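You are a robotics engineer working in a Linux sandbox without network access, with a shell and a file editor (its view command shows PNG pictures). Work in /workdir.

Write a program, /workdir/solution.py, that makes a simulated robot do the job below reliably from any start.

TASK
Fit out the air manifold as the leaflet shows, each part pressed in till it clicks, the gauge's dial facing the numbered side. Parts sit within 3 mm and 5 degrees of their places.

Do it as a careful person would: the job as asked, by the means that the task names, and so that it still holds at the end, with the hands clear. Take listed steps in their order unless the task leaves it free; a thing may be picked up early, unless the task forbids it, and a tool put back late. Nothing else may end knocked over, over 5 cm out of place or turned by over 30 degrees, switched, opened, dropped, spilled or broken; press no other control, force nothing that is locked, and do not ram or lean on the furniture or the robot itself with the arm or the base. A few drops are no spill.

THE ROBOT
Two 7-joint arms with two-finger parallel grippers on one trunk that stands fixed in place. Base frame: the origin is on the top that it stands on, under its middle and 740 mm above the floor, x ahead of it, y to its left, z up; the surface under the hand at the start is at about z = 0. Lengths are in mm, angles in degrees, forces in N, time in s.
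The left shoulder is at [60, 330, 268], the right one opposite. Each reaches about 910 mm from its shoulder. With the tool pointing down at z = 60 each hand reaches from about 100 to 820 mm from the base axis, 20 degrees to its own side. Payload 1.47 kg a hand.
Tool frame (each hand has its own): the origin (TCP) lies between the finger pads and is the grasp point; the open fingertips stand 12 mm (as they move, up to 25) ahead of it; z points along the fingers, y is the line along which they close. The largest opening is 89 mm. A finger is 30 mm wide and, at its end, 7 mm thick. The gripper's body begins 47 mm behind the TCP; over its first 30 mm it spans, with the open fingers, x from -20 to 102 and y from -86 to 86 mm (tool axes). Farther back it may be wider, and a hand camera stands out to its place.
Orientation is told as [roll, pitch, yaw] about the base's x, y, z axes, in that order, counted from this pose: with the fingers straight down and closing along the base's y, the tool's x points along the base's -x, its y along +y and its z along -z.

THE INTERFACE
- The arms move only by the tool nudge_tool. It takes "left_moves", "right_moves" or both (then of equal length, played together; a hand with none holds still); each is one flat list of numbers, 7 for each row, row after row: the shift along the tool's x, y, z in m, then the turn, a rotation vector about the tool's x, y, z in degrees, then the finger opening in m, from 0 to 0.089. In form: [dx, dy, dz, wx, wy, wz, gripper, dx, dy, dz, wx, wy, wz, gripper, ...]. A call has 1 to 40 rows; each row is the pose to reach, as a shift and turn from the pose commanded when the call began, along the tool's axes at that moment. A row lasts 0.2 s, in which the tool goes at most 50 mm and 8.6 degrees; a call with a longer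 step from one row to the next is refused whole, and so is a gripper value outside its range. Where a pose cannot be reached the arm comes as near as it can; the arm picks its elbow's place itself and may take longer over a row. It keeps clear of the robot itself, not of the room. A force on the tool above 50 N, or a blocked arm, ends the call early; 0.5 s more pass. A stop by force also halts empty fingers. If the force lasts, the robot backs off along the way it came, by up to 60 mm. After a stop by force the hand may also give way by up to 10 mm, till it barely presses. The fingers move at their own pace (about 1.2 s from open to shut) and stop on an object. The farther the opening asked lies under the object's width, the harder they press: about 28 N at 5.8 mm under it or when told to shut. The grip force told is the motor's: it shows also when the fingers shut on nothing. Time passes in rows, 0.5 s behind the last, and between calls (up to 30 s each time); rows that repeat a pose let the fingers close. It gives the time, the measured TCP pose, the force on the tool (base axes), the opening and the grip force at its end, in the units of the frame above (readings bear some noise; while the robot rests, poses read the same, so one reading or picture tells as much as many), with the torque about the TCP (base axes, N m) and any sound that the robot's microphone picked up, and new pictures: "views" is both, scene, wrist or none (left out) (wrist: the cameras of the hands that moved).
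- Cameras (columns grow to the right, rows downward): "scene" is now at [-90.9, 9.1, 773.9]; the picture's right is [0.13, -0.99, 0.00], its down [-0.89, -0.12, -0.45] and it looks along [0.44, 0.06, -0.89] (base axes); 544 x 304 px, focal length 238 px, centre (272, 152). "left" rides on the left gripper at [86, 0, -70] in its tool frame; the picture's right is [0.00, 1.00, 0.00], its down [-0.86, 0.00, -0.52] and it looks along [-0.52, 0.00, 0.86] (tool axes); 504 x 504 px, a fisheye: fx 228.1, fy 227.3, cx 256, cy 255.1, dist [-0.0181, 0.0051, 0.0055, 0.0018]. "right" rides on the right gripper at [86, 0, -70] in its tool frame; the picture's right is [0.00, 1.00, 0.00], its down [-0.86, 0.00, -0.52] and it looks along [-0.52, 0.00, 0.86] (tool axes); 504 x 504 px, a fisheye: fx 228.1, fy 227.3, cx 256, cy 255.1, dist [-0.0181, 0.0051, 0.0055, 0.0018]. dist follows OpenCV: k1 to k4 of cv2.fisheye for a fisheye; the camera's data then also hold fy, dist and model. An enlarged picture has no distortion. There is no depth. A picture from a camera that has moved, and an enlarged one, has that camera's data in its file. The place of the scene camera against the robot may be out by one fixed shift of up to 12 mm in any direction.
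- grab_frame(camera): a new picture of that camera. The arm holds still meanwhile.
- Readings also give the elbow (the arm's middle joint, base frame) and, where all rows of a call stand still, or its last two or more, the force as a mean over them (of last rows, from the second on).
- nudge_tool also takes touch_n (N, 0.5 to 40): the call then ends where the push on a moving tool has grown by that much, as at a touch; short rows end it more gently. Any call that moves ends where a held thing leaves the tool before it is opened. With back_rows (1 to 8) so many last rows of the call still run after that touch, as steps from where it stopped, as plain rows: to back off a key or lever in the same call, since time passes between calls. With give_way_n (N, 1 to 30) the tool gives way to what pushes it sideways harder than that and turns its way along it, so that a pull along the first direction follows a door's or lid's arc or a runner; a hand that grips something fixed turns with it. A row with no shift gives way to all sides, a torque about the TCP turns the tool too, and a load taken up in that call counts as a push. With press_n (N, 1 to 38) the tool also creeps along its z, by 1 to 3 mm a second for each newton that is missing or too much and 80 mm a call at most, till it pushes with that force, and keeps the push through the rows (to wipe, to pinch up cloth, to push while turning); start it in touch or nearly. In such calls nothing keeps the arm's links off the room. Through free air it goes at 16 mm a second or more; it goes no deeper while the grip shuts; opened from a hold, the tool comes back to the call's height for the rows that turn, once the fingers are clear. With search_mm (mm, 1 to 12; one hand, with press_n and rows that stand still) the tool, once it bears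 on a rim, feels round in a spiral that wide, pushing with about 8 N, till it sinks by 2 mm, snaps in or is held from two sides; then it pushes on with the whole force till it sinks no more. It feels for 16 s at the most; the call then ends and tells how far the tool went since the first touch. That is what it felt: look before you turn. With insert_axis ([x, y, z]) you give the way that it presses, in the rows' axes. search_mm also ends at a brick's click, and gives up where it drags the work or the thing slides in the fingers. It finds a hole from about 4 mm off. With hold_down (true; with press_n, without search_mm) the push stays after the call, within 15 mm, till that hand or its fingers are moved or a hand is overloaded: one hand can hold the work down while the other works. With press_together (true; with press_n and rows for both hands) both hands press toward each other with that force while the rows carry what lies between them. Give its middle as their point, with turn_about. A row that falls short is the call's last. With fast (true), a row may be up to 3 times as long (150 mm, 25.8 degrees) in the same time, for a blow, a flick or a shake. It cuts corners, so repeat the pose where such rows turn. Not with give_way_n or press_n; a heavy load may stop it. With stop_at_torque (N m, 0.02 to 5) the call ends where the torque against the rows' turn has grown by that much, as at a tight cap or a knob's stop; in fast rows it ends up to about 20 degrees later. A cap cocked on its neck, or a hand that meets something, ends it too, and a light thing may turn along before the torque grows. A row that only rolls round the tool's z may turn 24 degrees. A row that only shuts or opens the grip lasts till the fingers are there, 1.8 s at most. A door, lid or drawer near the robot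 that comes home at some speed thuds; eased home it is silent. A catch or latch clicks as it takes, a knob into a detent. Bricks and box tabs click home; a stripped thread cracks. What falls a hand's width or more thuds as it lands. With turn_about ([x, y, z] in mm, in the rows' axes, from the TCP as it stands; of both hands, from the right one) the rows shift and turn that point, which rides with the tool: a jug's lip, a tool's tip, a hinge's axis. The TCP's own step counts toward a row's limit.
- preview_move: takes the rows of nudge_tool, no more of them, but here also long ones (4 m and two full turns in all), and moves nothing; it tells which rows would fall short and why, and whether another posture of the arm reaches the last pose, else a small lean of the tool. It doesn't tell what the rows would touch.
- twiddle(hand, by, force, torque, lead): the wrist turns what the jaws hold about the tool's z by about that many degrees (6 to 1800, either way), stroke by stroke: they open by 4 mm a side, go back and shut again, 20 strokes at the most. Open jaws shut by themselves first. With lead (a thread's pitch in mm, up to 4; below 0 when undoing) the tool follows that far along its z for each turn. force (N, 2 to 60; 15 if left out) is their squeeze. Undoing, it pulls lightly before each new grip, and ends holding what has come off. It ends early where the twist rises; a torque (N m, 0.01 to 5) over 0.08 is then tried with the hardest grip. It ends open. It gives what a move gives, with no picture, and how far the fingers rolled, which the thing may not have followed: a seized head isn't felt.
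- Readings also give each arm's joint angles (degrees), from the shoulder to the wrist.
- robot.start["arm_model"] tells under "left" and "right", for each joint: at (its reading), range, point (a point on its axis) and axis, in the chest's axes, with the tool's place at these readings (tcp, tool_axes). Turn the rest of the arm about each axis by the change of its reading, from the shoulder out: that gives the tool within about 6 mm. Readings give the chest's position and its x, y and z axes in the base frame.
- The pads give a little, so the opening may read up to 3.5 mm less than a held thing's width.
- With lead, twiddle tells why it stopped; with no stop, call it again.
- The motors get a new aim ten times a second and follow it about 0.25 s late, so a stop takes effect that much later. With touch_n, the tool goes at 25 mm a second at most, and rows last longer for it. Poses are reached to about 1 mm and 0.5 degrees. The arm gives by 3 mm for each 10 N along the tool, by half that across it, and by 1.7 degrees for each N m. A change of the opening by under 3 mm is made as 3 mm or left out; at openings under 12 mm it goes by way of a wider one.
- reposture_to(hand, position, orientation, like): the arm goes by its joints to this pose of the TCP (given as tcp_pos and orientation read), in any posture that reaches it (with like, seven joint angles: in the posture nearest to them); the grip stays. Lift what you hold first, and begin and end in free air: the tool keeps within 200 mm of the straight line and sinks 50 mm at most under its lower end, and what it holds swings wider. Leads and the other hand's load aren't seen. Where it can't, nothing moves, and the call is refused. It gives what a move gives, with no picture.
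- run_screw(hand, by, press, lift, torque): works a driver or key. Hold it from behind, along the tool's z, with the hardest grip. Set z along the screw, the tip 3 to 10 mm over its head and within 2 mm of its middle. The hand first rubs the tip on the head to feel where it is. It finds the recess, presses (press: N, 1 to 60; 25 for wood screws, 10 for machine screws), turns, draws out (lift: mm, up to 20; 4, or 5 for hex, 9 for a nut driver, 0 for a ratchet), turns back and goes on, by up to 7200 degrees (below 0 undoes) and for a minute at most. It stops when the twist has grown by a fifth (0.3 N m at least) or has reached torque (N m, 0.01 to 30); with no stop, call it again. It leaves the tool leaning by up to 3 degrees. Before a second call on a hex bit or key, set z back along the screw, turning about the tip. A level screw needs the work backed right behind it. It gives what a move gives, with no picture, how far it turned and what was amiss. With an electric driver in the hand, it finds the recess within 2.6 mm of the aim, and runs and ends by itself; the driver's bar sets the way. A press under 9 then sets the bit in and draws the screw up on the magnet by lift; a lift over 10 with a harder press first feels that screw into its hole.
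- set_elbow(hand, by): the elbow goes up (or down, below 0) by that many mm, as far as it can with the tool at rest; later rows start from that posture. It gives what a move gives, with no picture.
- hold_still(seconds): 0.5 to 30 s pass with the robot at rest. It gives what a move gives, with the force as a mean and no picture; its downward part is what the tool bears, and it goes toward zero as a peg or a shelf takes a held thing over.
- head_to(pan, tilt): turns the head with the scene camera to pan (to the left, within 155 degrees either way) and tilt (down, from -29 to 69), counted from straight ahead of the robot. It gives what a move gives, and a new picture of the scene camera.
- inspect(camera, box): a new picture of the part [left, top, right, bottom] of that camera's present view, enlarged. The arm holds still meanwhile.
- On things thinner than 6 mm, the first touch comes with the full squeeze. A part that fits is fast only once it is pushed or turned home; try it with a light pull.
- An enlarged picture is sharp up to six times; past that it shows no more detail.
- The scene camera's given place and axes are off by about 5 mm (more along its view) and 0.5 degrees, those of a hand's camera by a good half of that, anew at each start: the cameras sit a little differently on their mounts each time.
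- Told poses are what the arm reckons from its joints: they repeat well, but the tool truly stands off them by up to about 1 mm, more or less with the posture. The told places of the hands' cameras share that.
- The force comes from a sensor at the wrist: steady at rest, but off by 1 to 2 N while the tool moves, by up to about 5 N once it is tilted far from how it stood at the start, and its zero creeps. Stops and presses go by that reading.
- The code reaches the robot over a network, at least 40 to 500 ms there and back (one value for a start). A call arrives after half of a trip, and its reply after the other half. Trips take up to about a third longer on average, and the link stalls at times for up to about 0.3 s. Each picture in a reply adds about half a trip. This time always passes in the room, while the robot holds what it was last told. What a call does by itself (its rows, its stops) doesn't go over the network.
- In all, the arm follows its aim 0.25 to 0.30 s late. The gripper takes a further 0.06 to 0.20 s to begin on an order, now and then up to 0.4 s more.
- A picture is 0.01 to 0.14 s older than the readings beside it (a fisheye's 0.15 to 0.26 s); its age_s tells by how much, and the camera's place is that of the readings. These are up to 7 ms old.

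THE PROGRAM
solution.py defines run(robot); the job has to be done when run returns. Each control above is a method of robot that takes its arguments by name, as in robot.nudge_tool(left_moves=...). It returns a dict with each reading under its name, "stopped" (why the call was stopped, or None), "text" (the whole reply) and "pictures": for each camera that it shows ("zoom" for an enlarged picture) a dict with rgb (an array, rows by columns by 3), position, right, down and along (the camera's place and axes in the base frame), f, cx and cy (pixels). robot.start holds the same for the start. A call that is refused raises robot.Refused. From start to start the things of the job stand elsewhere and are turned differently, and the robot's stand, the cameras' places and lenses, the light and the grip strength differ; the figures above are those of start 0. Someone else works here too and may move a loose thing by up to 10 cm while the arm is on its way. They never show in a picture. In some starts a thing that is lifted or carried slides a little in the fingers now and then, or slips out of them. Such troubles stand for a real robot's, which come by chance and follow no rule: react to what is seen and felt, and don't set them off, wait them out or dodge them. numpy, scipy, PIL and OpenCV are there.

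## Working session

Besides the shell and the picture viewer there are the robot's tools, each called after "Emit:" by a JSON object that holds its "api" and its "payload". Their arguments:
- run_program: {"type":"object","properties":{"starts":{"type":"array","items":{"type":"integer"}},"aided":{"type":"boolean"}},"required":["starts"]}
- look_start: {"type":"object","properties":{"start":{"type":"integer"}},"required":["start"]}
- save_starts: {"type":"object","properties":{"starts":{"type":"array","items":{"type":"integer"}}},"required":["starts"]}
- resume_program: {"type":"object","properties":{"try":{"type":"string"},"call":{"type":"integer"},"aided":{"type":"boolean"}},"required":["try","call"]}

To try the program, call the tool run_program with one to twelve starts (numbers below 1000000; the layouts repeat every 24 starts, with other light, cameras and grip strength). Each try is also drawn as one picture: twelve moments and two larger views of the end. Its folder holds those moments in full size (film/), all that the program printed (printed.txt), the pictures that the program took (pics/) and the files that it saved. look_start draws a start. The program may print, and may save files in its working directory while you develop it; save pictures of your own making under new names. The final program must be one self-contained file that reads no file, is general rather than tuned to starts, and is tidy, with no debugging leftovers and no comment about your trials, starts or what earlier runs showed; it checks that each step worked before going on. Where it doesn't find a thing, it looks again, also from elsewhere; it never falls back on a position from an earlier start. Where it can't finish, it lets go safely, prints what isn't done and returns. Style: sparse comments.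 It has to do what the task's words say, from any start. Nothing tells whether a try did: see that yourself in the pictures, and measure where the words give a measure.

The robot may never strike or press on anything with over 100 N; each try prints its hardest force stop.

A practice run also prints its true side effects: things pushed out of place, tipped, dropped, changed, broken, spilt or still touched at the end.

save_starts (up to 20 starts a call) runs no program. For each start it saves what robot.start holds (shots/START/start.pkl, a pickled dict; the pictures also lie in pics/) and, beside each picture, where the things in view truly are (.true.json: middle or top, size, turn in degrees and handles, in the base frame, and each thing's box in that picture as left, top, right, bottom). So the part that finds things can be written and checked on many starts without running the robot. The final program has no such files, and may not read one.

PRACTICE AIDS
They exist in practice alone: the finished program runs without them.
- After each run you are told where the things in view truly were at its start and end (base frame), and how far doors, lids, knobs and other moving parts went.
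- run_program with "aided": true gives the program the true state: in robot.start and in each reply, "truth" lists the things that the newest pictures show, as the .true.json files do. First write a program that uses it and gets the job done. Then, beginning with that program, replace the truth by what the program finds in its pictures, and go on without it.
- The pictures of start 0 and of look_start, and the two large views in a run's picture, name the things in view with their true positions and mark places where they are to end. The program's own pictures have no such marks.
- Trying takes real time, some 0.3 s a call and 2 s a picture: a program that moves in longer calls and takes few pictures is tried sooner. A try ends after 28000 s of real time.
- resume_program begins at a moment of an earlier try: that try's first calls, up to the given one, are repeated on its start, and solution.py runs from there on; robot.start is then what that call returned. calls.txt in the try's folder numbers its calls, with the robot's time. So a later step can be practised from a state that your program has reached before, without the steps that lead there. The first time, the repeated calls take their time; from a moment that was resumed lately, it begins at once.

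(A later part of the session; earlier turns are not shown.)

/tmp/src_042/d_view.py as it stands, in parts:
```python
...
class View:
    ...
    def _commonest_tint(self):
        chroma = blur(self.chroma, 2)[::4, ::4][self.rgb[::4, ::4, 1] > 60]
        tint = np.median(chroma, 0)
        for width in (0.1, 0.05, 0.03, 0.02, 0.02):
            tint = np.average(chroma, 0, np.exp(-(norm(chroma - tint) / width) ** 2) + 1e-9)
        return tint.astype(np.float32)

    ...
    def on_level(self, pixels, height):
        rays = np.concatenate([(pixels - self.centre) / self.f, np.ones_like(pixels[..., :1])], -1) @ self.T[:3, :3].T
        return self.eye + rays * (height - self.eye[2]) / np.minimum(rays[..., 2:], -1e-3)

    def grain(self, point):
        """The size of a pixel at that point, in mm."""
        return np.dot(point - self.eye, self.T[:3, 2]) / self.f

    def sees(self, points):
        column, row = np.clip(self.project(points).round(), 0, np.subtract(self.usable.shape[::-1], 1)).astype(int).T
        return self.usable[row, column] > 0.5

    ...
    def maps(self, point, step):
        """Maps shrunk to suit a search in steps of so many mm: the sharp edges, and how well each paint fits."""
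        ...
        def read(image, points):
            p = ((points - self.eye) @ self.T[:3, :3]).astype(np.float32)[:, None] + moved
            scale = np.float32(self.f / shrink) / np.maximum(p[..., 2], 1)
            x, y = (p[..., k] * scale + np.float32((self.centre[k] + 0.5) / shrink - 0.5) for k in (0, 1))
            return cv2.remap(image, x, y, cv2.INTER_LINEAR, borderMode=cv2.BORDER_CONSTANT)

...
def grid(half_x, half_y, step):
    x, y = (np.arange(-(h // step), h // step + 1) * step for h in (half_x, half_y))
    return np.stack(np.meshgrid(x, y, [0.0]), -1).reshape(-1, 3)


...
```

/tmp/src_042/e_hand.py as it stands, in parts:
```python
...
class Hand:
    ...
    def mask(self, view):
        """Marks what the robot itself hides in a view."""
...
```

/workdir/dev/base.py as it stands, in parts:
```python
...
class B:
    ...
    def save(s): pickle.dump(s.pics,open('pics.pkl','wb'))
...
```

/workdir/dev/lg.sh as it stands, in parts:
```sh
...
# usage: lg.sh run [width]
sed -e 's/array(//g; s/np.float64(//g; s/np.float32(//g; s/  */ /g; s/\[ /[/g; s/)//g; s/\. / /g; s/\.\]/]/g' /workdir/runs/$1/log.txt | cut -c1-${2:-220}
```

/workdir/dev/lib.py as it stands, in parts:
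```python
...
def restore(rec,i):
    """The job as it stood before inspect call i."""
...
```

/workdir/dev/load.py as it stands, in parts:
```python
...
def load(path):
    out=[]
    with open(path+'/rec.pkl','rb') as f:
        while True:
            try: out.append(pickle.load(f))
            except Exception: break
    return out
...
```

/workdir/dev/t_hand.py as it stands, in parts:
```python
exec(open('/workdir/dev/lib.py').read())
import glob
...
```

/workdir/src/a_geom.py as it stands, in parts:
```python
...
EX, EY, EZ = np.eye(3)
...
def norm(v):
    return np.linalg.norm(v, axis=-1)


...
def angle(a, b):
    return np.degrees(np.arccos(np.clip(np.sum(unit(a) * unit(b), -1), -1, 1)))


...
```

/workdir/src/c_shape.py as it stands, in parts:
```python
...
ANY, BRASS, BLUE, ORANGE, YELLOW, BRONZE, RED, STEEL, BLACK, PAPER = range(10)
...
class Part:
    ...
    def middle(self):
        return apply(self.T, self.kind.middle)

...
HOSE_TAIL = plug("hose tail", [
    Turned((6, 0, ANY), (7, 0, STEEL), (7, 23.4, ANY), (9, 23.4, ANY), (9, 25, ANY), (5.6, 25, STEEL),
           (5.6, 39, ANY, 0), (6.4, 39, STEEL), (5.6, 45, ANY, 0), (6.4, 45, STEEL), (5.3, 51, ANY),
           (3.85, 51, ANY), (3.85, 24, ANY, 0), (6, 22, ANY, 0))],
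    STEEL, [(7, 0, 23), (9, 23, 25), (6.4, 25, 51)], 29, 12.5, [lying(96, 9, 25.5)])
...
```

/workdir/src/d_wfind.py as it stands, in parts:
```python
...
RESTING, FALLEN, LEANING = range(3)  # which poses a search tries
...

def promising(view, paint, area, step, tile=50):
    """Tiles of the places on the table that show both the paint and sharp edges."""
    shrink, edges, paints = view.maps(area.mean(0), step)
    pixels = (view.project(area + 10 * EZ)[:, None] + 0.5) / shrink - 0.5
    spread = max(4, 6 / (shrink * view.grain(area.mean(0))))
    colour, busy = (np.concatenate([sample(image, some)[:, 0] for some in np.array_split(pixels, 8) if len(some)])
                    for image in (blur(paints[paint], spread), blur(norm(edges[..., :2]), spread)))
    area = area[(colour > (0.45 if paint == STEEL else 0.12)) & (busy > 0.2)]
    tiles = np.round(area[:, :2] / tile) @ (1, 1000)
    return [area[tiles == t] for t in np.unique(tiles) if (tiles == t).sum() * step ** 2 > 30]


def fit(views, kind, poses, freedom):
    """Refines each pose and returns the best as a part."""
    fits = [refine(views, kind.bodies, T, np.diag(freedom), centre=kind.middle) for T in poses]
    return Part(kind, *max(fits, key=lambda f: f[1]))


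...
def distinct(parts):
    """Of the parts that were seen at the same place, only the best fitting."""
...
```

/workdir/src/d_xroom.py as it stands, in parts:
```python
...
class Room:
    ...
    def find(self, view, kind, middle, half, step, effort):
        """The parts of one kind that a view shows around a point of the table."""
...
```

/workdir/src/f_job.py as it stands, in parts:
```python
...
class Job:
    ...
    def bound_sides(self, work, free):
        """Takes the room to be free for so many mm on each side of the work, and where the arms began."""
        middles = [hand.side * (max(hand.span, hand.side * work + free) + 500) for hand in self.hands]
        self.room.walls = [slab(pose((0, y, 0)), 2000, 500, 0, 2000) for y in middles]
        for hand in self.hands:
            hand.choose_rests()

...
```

View /tmp/b.png

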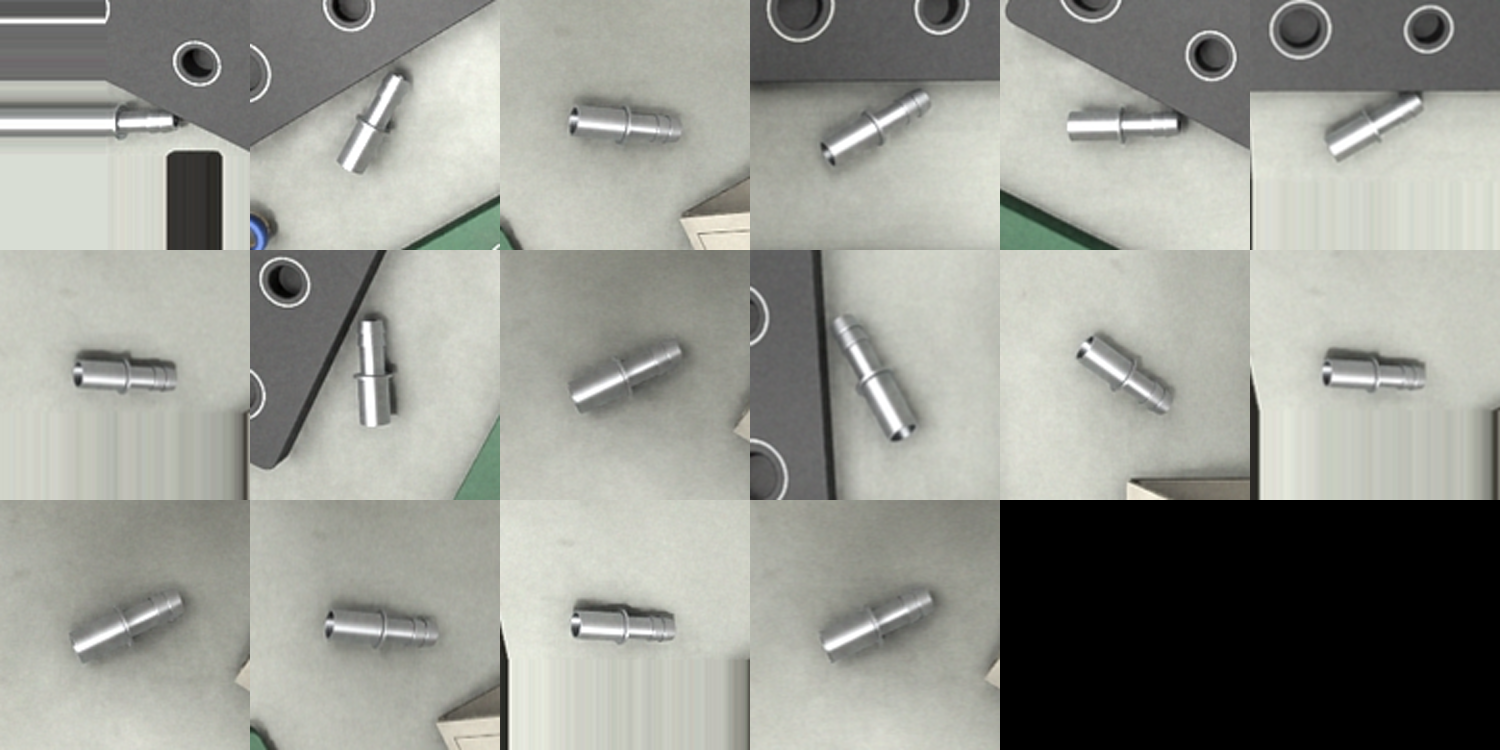

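```bash
cd /workdir && sed -n 18p runs/046_start18/log.txt | sed 's/np.float64//g; s/[()]//g' | grep -o "'hose[^']*'[^']*"; grep -E "^cards|^board" runs/046_start18/log.txt | sed 's/np.float64//g'; cat > /tmp/t9.py <<'EOF'
exec(open('/workdir/dev/lib.py').read())
def log(*a): pass
rec=load('runs/046_start18')
for i in (67,69,639,651,653,655,904,932,983):
    job,hand,v=restore(rec,i); room=job.room; hand.mask(v); job.bound_sides(room.middle,850)
    c=v.on_level(np.array(v.rgb.shape[1::-1])/2,0)
    f=distinct(room.find(v,HOSE_TAIL,c,210,2.0,RESTING))
    print(i,c.round(),hand.tint,v._commonest_tint()*100,hand.tint*100,[(p.middle().round().tolist(),round(angle(p.T[:3,2],EZ)),round(p.coarse,2),round(p.fine,2),round(p.score,2)) for p in f[:3]])
EOF
python3 /tmp/t9.py | sed 's/np.float64//g; s/\.0,/,/g' | cut -c1-250
```

```text
cards [(array([ 591., -178.,   80.]), (166.0)), (array([609., 442.,  82.]), (216.0)), (array([656., 889.,  80.]), (119.0))]
board (95, 65) 0 [294. 580.   0.] 0.81
board (95, 65) 0 [295. 170.   0.] 0.8
board (26, 90) 0 [227. 374.   0.] 0.81
67 [373. 393.   0.] [-0.01  0.05] [-0.59  4.81] [-0.59  4.95] []
69 [409. 152.   0.] [-0.01  0.05] [-0.76  5.12] [-0.59  4.95] []
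639 [314. 262.   0.] [-0.01  0.05] [-0.68  4.93] [-0.59  4.95] []
651 [186. 287.   0.] [-0.01  0.05] [-0.72  4.69] [-0.59  4.95] []
653 [453. 282.   0.] [-0.01  0.05] [-0.66  5.01] [-0.59  4.95] []
655 [467.  28.   0.] [-0.01  0.05] [-0.75  5.31] [-0.59  4.95] [([273, 88, 9.0], 97, 0.38, 0.55, (0.34)), ([462, 32, 9.0], 98, 0.29, 0.46, (0.25))]
904 [391. 155.   0.] [-0.01  0.05] [-0.74  5.05] [-0.59  4.95] [([349, 310, 9.0], 96, 0.37, 0.49, (0.22))]
932 [456. 283.   0.] [-0.01  0.05] [-0.68  4.98] [-0.59  4.95] [([355, 434, 9.0], 96, 0.29, 0.44, (0.18)), ([351, 365, 9.0], 95, 0.23, 0.47, (0.17))]
983 [455. 282.   0.] [-0.01  0.05] [-0.67  4.98] [-0.59  4.95] []
```

```bash
cd /workdir && cat > /tmp/t9.py <<'EOF'
exec(open('/workdir/dev/lib.py').read())
def log(*a): pass
rec=load('runs/046_start18'); ims=[]
for i,place in ((69,(270,84,0)),(639,(270,84,0)),(904,(459,30,0))):
  place=np.array(place,float)
  for mode in (0,1):
    job,hand,v=restore(rec,i); room=job.room; hand.mask(v); job.bound_sides(room.middle,850)
    c=v.on_level(np.array(v.rgb.shape[1::-1])/2,0)
    area=grid(30,30,2)+place if mode else grid(210,210,2)+c
    area=area[v.sees(area+9*EZ)]
    tiles=promising(v,STEEL,area,2.0)
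    print(i,mode,v.grain(area.mean(0)),v.grain(place),list(v._maps),[(t.mean(0).round().tolist(),len(t)) for t in tiles])
    m=v.maps(area.mean(0),2.0)[2][STEEL]
    ims.append(cv2.resize((m*255).astype('u1'),(500,500)))
cv2.imwrite('/tmp/b.png',np.vstack([np.hstack(ims[0::2]),np.hstack(ims[1::2])]))
EOF
python3 /tmp/t9.py | sed 's/np.float64//g; s/\.0,/,/g' | cut -c1-350
```

```text
69 0 0.8858173504101876 0.9571559573769663 [2] [([345, 269, 0.0], 24), ([311, 291, 0.0], 27), ([347, 300, 0.0], 113), ([349, 343, 0.0], 86)]
69 1 0.9571559573769663 0.9571559573769663 [1] [([263, 84, 0.0], 68), ([281, 92, 0.0], 35)]
639 0 0.8824978709974463 0.9581722482588043 [2] [([283, 271, 0.0], 13), ([117, 318, 0.0], 26), ([284, 301, 0.0], 117), ([346, 300, 0.0], 59), ([116, 338, 0.0], 57), ([286, 348, 0.0], 123), ([349, 351, 0.0], 82), ([289, 400, 0.0], 127), ([351, 401, 0.0], 90), ([290, 436, 0.0], 54), ([353, 441, 0.0], 69)]
639 1 0.9581722482588043 0.9581722482588043 [1] [([254, 73, 0.0], 10), ([264, 82, 0.0], 58), ([281, 91, 0.0], 32)]
904 0 0.881482303299184 0.9450032561120645 [2] [([345, 268, 0.0], 25), ([347, 299, 0.0], 103)]
904 1 0.9450032561120645 0.9450032561120645 [1] [([467, 22, 0.0], 24), ([453, 34, 0.0], 77)]
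```

View /tmp/b.png

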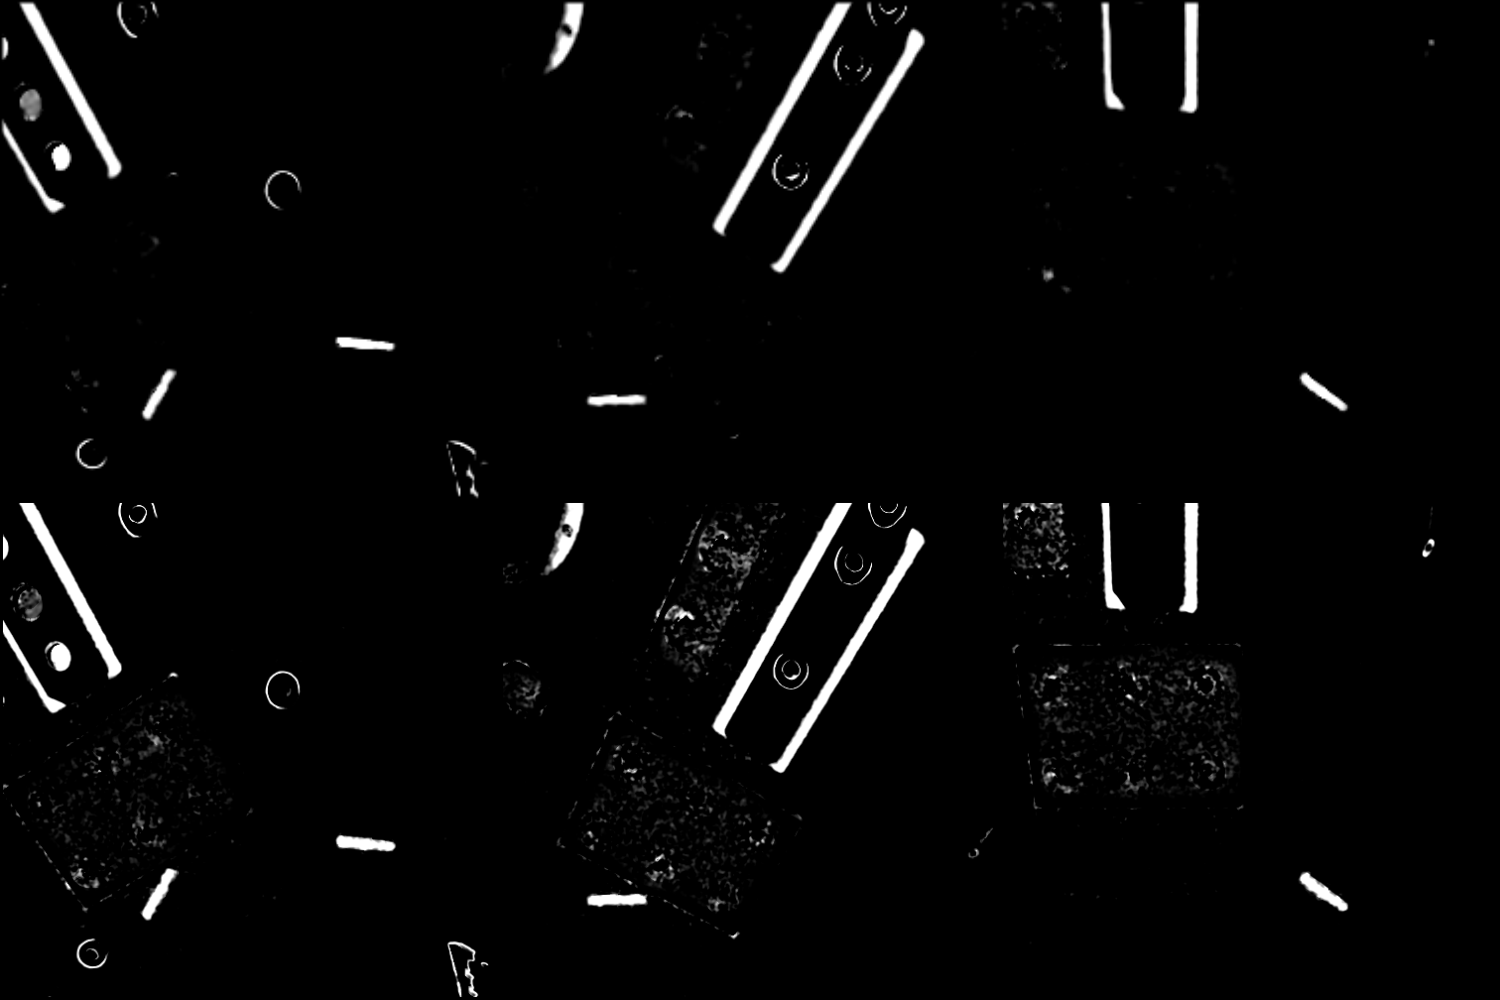

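```bash
cd /workdir && ls -d runs/*/rec.pkl | tail -40 | tr '\n' ' '; cat > /tmp/t10.py <<'EOF'
exec(open('/workdir/dev/lib.py').read())
def log(*a): pass
import sys,time,inspect
srcp=open('src/d_wfind.py').read(); a=srcp.index('def promising'); b=srcp.index('def fit(')
for run in sys.argv[1:]:
    rec=load('runs/'+run)
    idx=[i for i,(n,k,r,s) in enumerate(rec) if n=='inspect' and not isinstance(r,str) and s and s['rounds']==1 and k['box'][2]-k['box'][0]>170][:6]
    tr={}
    for i in idx:
        for t in rec[i][2].get('truth',[]):
            if 'hose' in t['name']: tr[tuple(np.round(np.array(t['centre'])/10))]=np.array(t['centre'])
    out=run
    for th in (0.45,0.25):
        exec(srcp[a:b].replace('0.45',str(th)))
        f=[]; t0=time.time()
        for i in idx:
            job,hand,v=restore(rec,i); room=job.room; hand.mask(v); job.bound_sides(room.middle,850)
            c=v.on_level(np.array(v.rgb.shape[1::-1])/2,0)
            f+=room.find(v,HOSE_TAIL,c,210,2.0,RESTING)
        good=[round(max([p.score for p in f if norm(p.middle()-t)<10],default=0),2) for t in tr.values()]
        bad=sorted([round(p.score,2) for p in distinct(f) if all(norm(p.middle()-t)>25 for t in tr.values())])[::-1][:2]
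        out+=f' | {good} false {bad} {time.time()-t0:.0f}s'
    print(out.replace('np.float64',''),flush=True)
EOF
R=($(ls -d runs/*/rec.pkl | tail -20 | cut -d/ -f2)); (timeout 550 python3 /tmp/t10.py ${R[@]:0:10} > /tmp/o1.txt 2>&1 & timeout 550 python3 /tmp/t10.py ${R[@]:10:10} > /tmp/o2.txt 2>&1; wait); echo; cat /tmp/o1.txt /tmp/o2.txt | sed 's/[()]//g'
```

```text
runs/028_start2/rec.pkl runs/029_start2/rec.pkl runs/029_start5/rec.pkl runs/030_start3/rec.pkl runs/030_start4/rec.pkl runs/030_start5/rec.pkl runs/030_start6/rec.pkl runs/031_start10/rec.pkl runs/031_start11/rec.pkl runs/031_start3/rec.pkl runs/031_start7/rec.pkl runs/031_start8/rec.pkl runs/031_start9/rec.pkl runs/032_start3/rec.pkl runs/033_start11/rec.pkl runs/033_start6/rec.pkl runs/034_start24/rec.pkl runs/034_start25/rec.pkl runs/034_start26/rec.pkl runs/034_start27/rec.pkl runs/034_start28/rec.pkl runs/034_start29/rec.pkl runs/034_start31/rec.pkl runs/034_start32/rec.pkl runs/034_start33/rec.pkl runs/034_start34/rec.pkl runs/036_start15/rec.pkl runs/036_start17/rec.pkl runs/038_start36/rec.pkl runs/038_start37/rec.pkl runs/038_start38/rec.pkl runs/038_start39/rec.pkl runs/038_start40/rec.pkl runs/038_start41/rec.pkl runs/039_start60/rec.pkl runs/039_start62/rec.pkl runs/039_start64/rec.pkl runs/041_start18/rec.pkl runs/046_start18/rec.pkl runs/046_start22/rec.pkl 
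034_start28 | [0.24, 0.51] false [0.35, 0.3] 7s | [0.28, 0.51] false [0.3, 0.3] 10s
034_start29 | [0.49, 0.46] false [0.28, 0.25] 7s | [0.49, 0.46] false [0.29, 0.29] 9s
034_start31 | [0.3, 0.27] false [0.3, 0.26] 7s | [0.39, 0.32] false [0.33, 0.29] 12s
034_start32 | [0.22, 0.25] false [0.3, 0.29] 7s | [0.29, 0.36] false [0.34, 0.32] 11s
034_start33 | [0.34, 0.42] false [0.28, 0.26] 6s | [0.4, 0.46] false [0.29, 0.27] 9s
034_start34 | [0.55, 0.51] false [0.35, 0.27] 7s | [0.55, 0.5] false [0.38, 0.32] 9s
036_start15 | [0.36, 0] false [0.32, 0.3] 5s | [0.45, 0.39] false [0.32, 0.31] 11s
036_start17 | [0.29, 0.39] false [0.25, 0.21] 4s | [0.4, 0.38] false [0.24, 0.22] 9s
038_start36 | [0.54, 0.36] false [0.26, 0.24] 9s | [0.54, 0.45] false [0.28, 0.25] 13s
038_start37 | [0.36, 0.34] false [0.29, 0.25] 8s | [0.52, 0.44] false [0.29, 0.27] 12s
038_start38 | [0.24, 0.48] false [0.32, 0.32] 9s | [0.28, 0.48] false [0.36, 0.29] 12s
038_start39 | [0, 0.6] false [0.39, 0.35] 7s | [0.57, 0.6] false [0.38, 0.34] 13s
038_start40 | [0.3, 0] false [0.32, 0.28] 9s | [0.41, 0.35] false [0.31, 0.3] 14s
038_start41 | [0.32, 0.44] false [0.36, 0.27] 6s | [0.37, 0.46] false [0.4, 0.28] 11s
039_start60 | [0.6, 0.52] false [0.36, 0.27] 10s | [0.59, 0.5] false [0.36, 0.31] 16s
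039_start62 | [0.25, 0.37] false [0.31, 0.19] 7s | [0.35, 0.59] false [0.35, 0.27] 10s
039_start64 | [0.3, 0.44] false [0.27, 0.24] 5s | [0.51, 0.44] false [0.27, 0.23] 10s
041_start18 | [0.28, 0] false [0.27, 0.24] 5s | [0.43, 0.47] false [0.27, 0.24] 10s
046_start18 | [0.3, 0] false [0.26, 0.24] 5s | [0.42, 0.5] false [0.27, 0.23] 10s
046_start22 | [0.42, 0.61] false [0.28, 0.28] 9s | [0.34, 0.61] false [0.33, 0.31] 12s
```

```bash
cd /workdir && sed -i 's/(0.45 if paint == STEEL else 0.12)/(0.25 if paint == STEEL else 0.12)/' src/d_wfind.py && python3 dev/final.py | grep -v "unused local"; wc -l solution.py; cp solution.py /tmp/final_047.py; rm -rf /tmp/src_047; cp -r src /tmp/src_047
```

```text
unused globals {'run'}
stored only []
unused methods []
blank runs 0 lines 2256
2256 solution.py
```

Emit:
{"api": "run_program", "payload": {"starts": [42,46,47,48]}}

```text
start 42: the program ran to its end; ended at 1356 s after 726 calls; force stops 0; side effects: none; picture: runs/047_start42/film.png
truly, at the start (base frame, mm): red manifold block middle [316.0, 364.0, 19.0], turned -93.0 degrees; large brass cartridge middle [163.0, 416.0, 12.0], turned -68.0 degrees; blue release collet middle [181.0, 68.0, 9.0], turned -114.0 degrees; large brass cartridge middle [439.0, 391.0, 12.0], turned 18.0 degrees; blue release collet middle [417.0, 337.0, 9.0], turned -25.0 degrees; small brass cartridge middle [442.0, 610.0, 12.0], turned -56.0 degrees; orange release collet middle [226.0, 671.0, 9.0], turned 93.0 degrees; large brass cartridge middle [123.0, 572.0, 12.0], turned 114.0 degrees; blue release collet middle [453.0, 178.0, 9.0], turned -107.0 degrees; small brass cartridge middle [411.0, 529.0, 12.0], turned -23.0 degrees; orange release collet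 middle [406.0, 245.0, 9.0], turned 160.0 degrees; push-in hose tail middle [270.0, 84.0, 9.0], turned 92.0 degrees; push-in hose tail middle [459.0, 29.0, 9.0], turned 27.0 degrees; yellow blanking stopper middle [428.0, 455.0, 10.0], turned -67.0 degrees; sintered bronze silencer middle [149.0, 632.0, 8.0], turned -92.0 degrees; black pressure gauge middle [108.0, 210.0, 10.0], turned 95.0 degrees
truly, at the end (base frame, mm): red manifold block middle [315.0, 364.0, 19.0], turned -92.0 degrees; large brass cartridge middle [316.0, 402.0, 36.0], turned -23.0 degrees; blue release collet middle [316.0, 402.0, 47.0], turned -40.0 degrees; large brass cartridge middle [318.0, 442.0, 36.0], turned -42.0 degrees; blue release collet middle [318.0, 442.0, 47.0], turned -58.0 degrees; small brass cartridge middle [312.0, 282.0, 36.0], turned -131.0 degrees; orange release collet middle [312.0, 282.0, 47.0], turned -87.0 degrees; large brass cartridge middle [314.0, 322.0, 36.0], turned 53.0 degrees; blue release collet middle [314.0, 322.0, 47.0], turned -109.0 degrees; small brass cartridge middle [315.0, 362.0, 36.0], turned -100.0 degrees; orange release collet middle [315.0, 362.0, 47.0], turned 171.0 degrees; push-in hose tail middle [314.0, 322.0, 58.0], turned -179.0 degrees; push-in hose tail middle [318.0, 442.0, 58.0], turned 168.0 degrees; yellow blanking stopper middle [316.0, 402.0, 53.0], turned 178.0 degrees; sintered bronze silencer middle [312.0, 282.0, 57.0], turned 88.0 degrees; black pressure gauge middle [315.0, 362.0, 69.0], turned -91.0 degrees

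start 46: the program ran to its end; ended at 1411 s after 778 calls; force stops 0; side effects: none; picture: runs/047_start46/film.png
truly, at the start (base frame, mm): red manifold block middle [276.0, 118.0, 19.0], turned -81.0 degrees; large brass cartridge middle [373.0, 128.0, 12.0], turned 96.0 degrees; blue release collet middle [111.0, 146.0, 9.0], turned -174.0 degrees; large brass cartridge middle [375.0, 242.0, 12.0], turned -171.0 degrees; blue release collet middle [387.0, -196.0, 9.0], turned 155.0 degrees; small brass cartridge middle [109.0, 259.0, 12.0], turned 176.0 degrees; large brass cartridge middle [467.0, 306.0, 12.0], turned -21.0 degrees; blue release collet middle [375.0, 40.0, 9.0], turned -63.0 degrees; small brass cartridge middle [389.0, 334.0, 12.0], turned 44.0 degrees; orange release collet middle [378.0, -111.0, 9.0], turned -27.0 degrees; push-in hose tail middle [303.0, -194.0, 9.0], turned -88.0 degrees; push-in hose tail middle [366.0, -28.0, 9.0], turned -36.0 degrees; yellow blanking stopper middle [102.0, 21.0, 10.0], turned 166.0 degrees; sintered bronze silencer middle [173.0, 252.0, 8.0], turned -98.0 degrees; black pressure gauge middle [241.0, -190.0, 10.0], turned -90.0 degrees; tall brass pillar middle [350.0, 593.0, 64.0], turned 20.0 degrees
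truly, at the end (base frame, mm): red manifold block middle [276.0, 118.0, 19.0], turned -81.0 degrees; large brass cartridge middle [264.0, 195.0, 36.0], turned 30.0 degrees; blue release collet middle [270.0, 155.0, 47.0], turned 90.0 degrees; large brass cartridge middle [282.0, 76.0, 36.0], turned 122.0 degrees; blue release collet middle [264.0, 195.0, 47.0], turned -121.0 degrees; small brass cartridge middle [276.0, 116.0, 36.0], turned -87.0 degrees; large brass cartridge middle [270.0, 155.0, 36.0], turned -58.0 degrees; blue release collet middle [282.0, 76.0, 47.0], turned -147.0 degrees; small brass cartridge middle [288.0, 37.0, 36.0], turned 113.0 degrees; orange release collet middle [276.0, 115.0, 47.0], turned -93.0 degrees; push-in hose tail middle [282.0, 76.0, 58.0], turned 175.0 degrees; push-in hose tail middle [264.0, 195.0, 58.0], turned 176.0 degrees; yellow blanking stopper middle [270.0, 155.0, 53.0], turned 8.0 degrees; sintered bronze silencer middle [288.0, 37.0, 57.0], turned 99.0 degrees; black pressure gauge middle [276.0, 116.0, 69.0], turned -81.0 degrees; amber clear cover middle [176.0, -485.0, 32.0], turned -90.0 degrees

start 47: the program ran to its end; ended at 1478 s after 802 calls; force stops 0; side effects: none; picture: runs/047_start47/film.png
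truly, at the start (base frame, mm): red manifold block middle [318.0, 91.0, 19.0], turned -87.0 degrees; large brass cartridge middle [144.0, -14.0, 12.0], turned 7.0 degrees; blue release collet middle [453.0, -99.0, 9.0], turned -36.0 degrees; large brass cartridge middle [432.0, 327.0, 12.0], turned -172.0 degrees; blue release collet middle [425.0, 57.0, 9.0], turned 88.0 degrees; small brass cartridge middle [91.0, 226.0, 12.0], turned -64.0 degrees; orange release collet middle [422.0, 153.0, 9.0], turned 66.0 degrees; large brass cartridge middle [149.0, 223.0, 12.0], turned 174.0 degrees; blue release collet middle [305.0, -245.0, 9.0], turned 100.0 degrees; small brass cartridge middle [133.0, 76.0, 12.0], turned 163.0 degrees; orange release collet middle [445.0, -172.0, 9.0], turned -162.0 degrees; push-in hose tail middle [427.0, -22.0, 9.0], turned 56.0 degrees; push-in hose tail middle [91.0, 137.0, 9.0], turned 29.0 degrees; yellow blanking stopper middle [73.0, -44.0, 10.0], turned 84.0 degrees; sintered bronze silencer middle [384.0, -23.0, 8.0], turned -177.0 degrees; black pressure gauge middle [387.0, -236.0, 10.0], turned 99.0 degrees
truly, at the end (base frame, mm): red manifold block middle [316.0, 90.0, 19.0], turned -88.0 degrees; large brass cartridge middle [315.0, 127.0, 36.0], turned 54.0 degrees; blue release collet middle [315.0, 127.0, 47.0], turned -34.0 degrees; large brass cartridge middle [314.0, 167.0, 36.0], turned 114.0 degrees; blue release collet middle [314.0, 167.0, 47.0], turned 75.0 degrees; small brass cartridge middle [319.0, 7.0, 36.0], turned -142.0 degrees; orange release collet middle [316.0, 87.0, 47.0], turned 40.0 degrees; large brass cartridge middle [318.0, 47.0, 36.0], turned 116.0 degrees; blue release collet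 middle [318.0, 47.0, 47.0], turned 178.0 degrees; small brass cartridge middle [316.0, 87.0, 36.0], turned -106.0 degrees; orange release collet middle [319.0, 7.0, 47.0], turned -129.0 degrees; push-in hose tail middle [318.0, 47.0, 58.0], turned 170.0 degrees; push-in hose tail middle [314.0, 167.0, 58.0], turned 169.0 degrees; yellow blanking stopper middle [315.0, 127.0, 53.0], turned -178.0 degrees; sintered bronze silencer middle [319.0, 7.0, 57.0], turned 151.0 degrees; black pressure gauge middle [316.0, 87.0, 69.0], turned -89.0 degrees

start 48: the program ran to its end; ended at 1374 s after 762 calls; force stops 0; side effects: none; picture: runs/047_start48/film.png
truly, at the start (base frame, mm): red manifold block middle [325.0, 78.0, 19.0], turned -90.0 degrees; large brass cartridge middle [62.0, 116.0, 12.0], turned 179.0 degrees; blue release collet middle [103.0, -56.0, 9.0], turned -129.0 degrees; large brass cartridge middle [435.0, 51.0, 12.0], turned 80.0 degrees; blue release collet middle [249.0, -248.0, 9.0], turned 31.0 degrees; small brass cartridge middle [186.0, 288.0, 12.0], turned 177.0 degrees; orange release collet middle [120.0, 207.0, 9.0], turned -18.0 degrees; large brass cartridge middle [538.0, 312.0, 12.0], turned -25.0 degrees; blue release collet middle [393.0, -37.0, 9.0], turned 138.0 degrees; small brass cartridge middle [430.0, 101.0, 12.0], turned -32.0 degrees; orange release collet middle [167.0, 86.0, 9.0], turned 77.0 degrees; push-in hose tail middle [259.0, -49.0, 9.0], turned -134.0 degrees; push-in hose tail middle [443.0, -18.0, 9.0], turned -12.0 degrees; yellow blanking stopper middle [409.0, -147.0, 10.0], turned -91.0 degrees; sintered bronze silencer middle [229.0, 361.0, 8.0], turned -82.0 degrees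; black pressure gauge middle [382.0, -220.0, 10.0], turned -51.0 degrees
truly, at the end (base frame, mm): red manifold block middle [325.0, 78.0, 19.0], turned -90.0 degrees; large brass cartridge middle [325.0, 35.0, 36.0], turned 135.0 degrees; blue release collet middle [325.0, 35.0, 47.0], turned -39.0 degrees; large brass cartridge middle [325.0, 155.0, 36.0], turned 5.0 degrees; blue release collet middle [325.0, 155.0, 47.0], turned 128.0 degrees; small brass cartridge middle [325.0, 75.0, 36.0], turned 71.0 degrees; orange release collet middle [325.0, -5.0, 47.0], turned -160.0 degrees; large brass cartridge middle [325.0, 115.0, 36.0], turned 6.0 degrees; blue release collet middle [325.0, 115.0, 47.0], turned -128.0 degrees; small brass cartridge middle [325.0, -5.0, 36.0], turned -93.0 degrees; orange release collet middle [325.0, 75.0, 47.0], turned -176.0 degrees; push-in hose tail middle [325.0, 35.0, 58.0], turned 168.0 degrees; push-in hose tail middle [325.0, 155.0, 58.0], turned 174.0 degrees; yellow blanking stopper middle [325.0, 115.0, 53.0], turned 162.0 degrees; sintered bronze silencer middle [325.0, -5.0, 57.0], turned 87.0 degrees; black pressure gauge middle [325.0, 75.0, 69.0], turned -89.0 degrees
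```

```bash
cd /workdir; for r in runs/047_*; do echo "$r: $(cat $r/printed.txt)"; done; ls runs/047_start46 runs/047_start46/film; python3 - <<'EOF'
import glob
from PIL import Image
fs=sorted(glob.glob('/workdir/runs/047_start46/pics/*_zoom.png'),key=lambda f:int(f.split('/')[-1].split('_')[0]))
W=Image.new('RGB',(1500,500))
for i,f in enumerate([fs[-11],fs[-10],fs[-2]]): W.paste(Image.open(f).resize((500,500)),(i*500,0))
W.save('/tmp/b.png')
EOF
```

```text
runs/047_start42: 
runs/047_start46: 
runs/047_start47: 
runs/047_start48: 
runs/047_start46:
calls.txt
film
film.png
pics
printed.txt
solution.py

runs/047_start46/film:
00_0s.png
01_33s.png
02_76s.png
03_132s.png
04_231s.png
05_323s.png
06_500s.png
07_684s.png
08_893s.png
09_1044s.png
10_1220s.png
11_1411s.png
```

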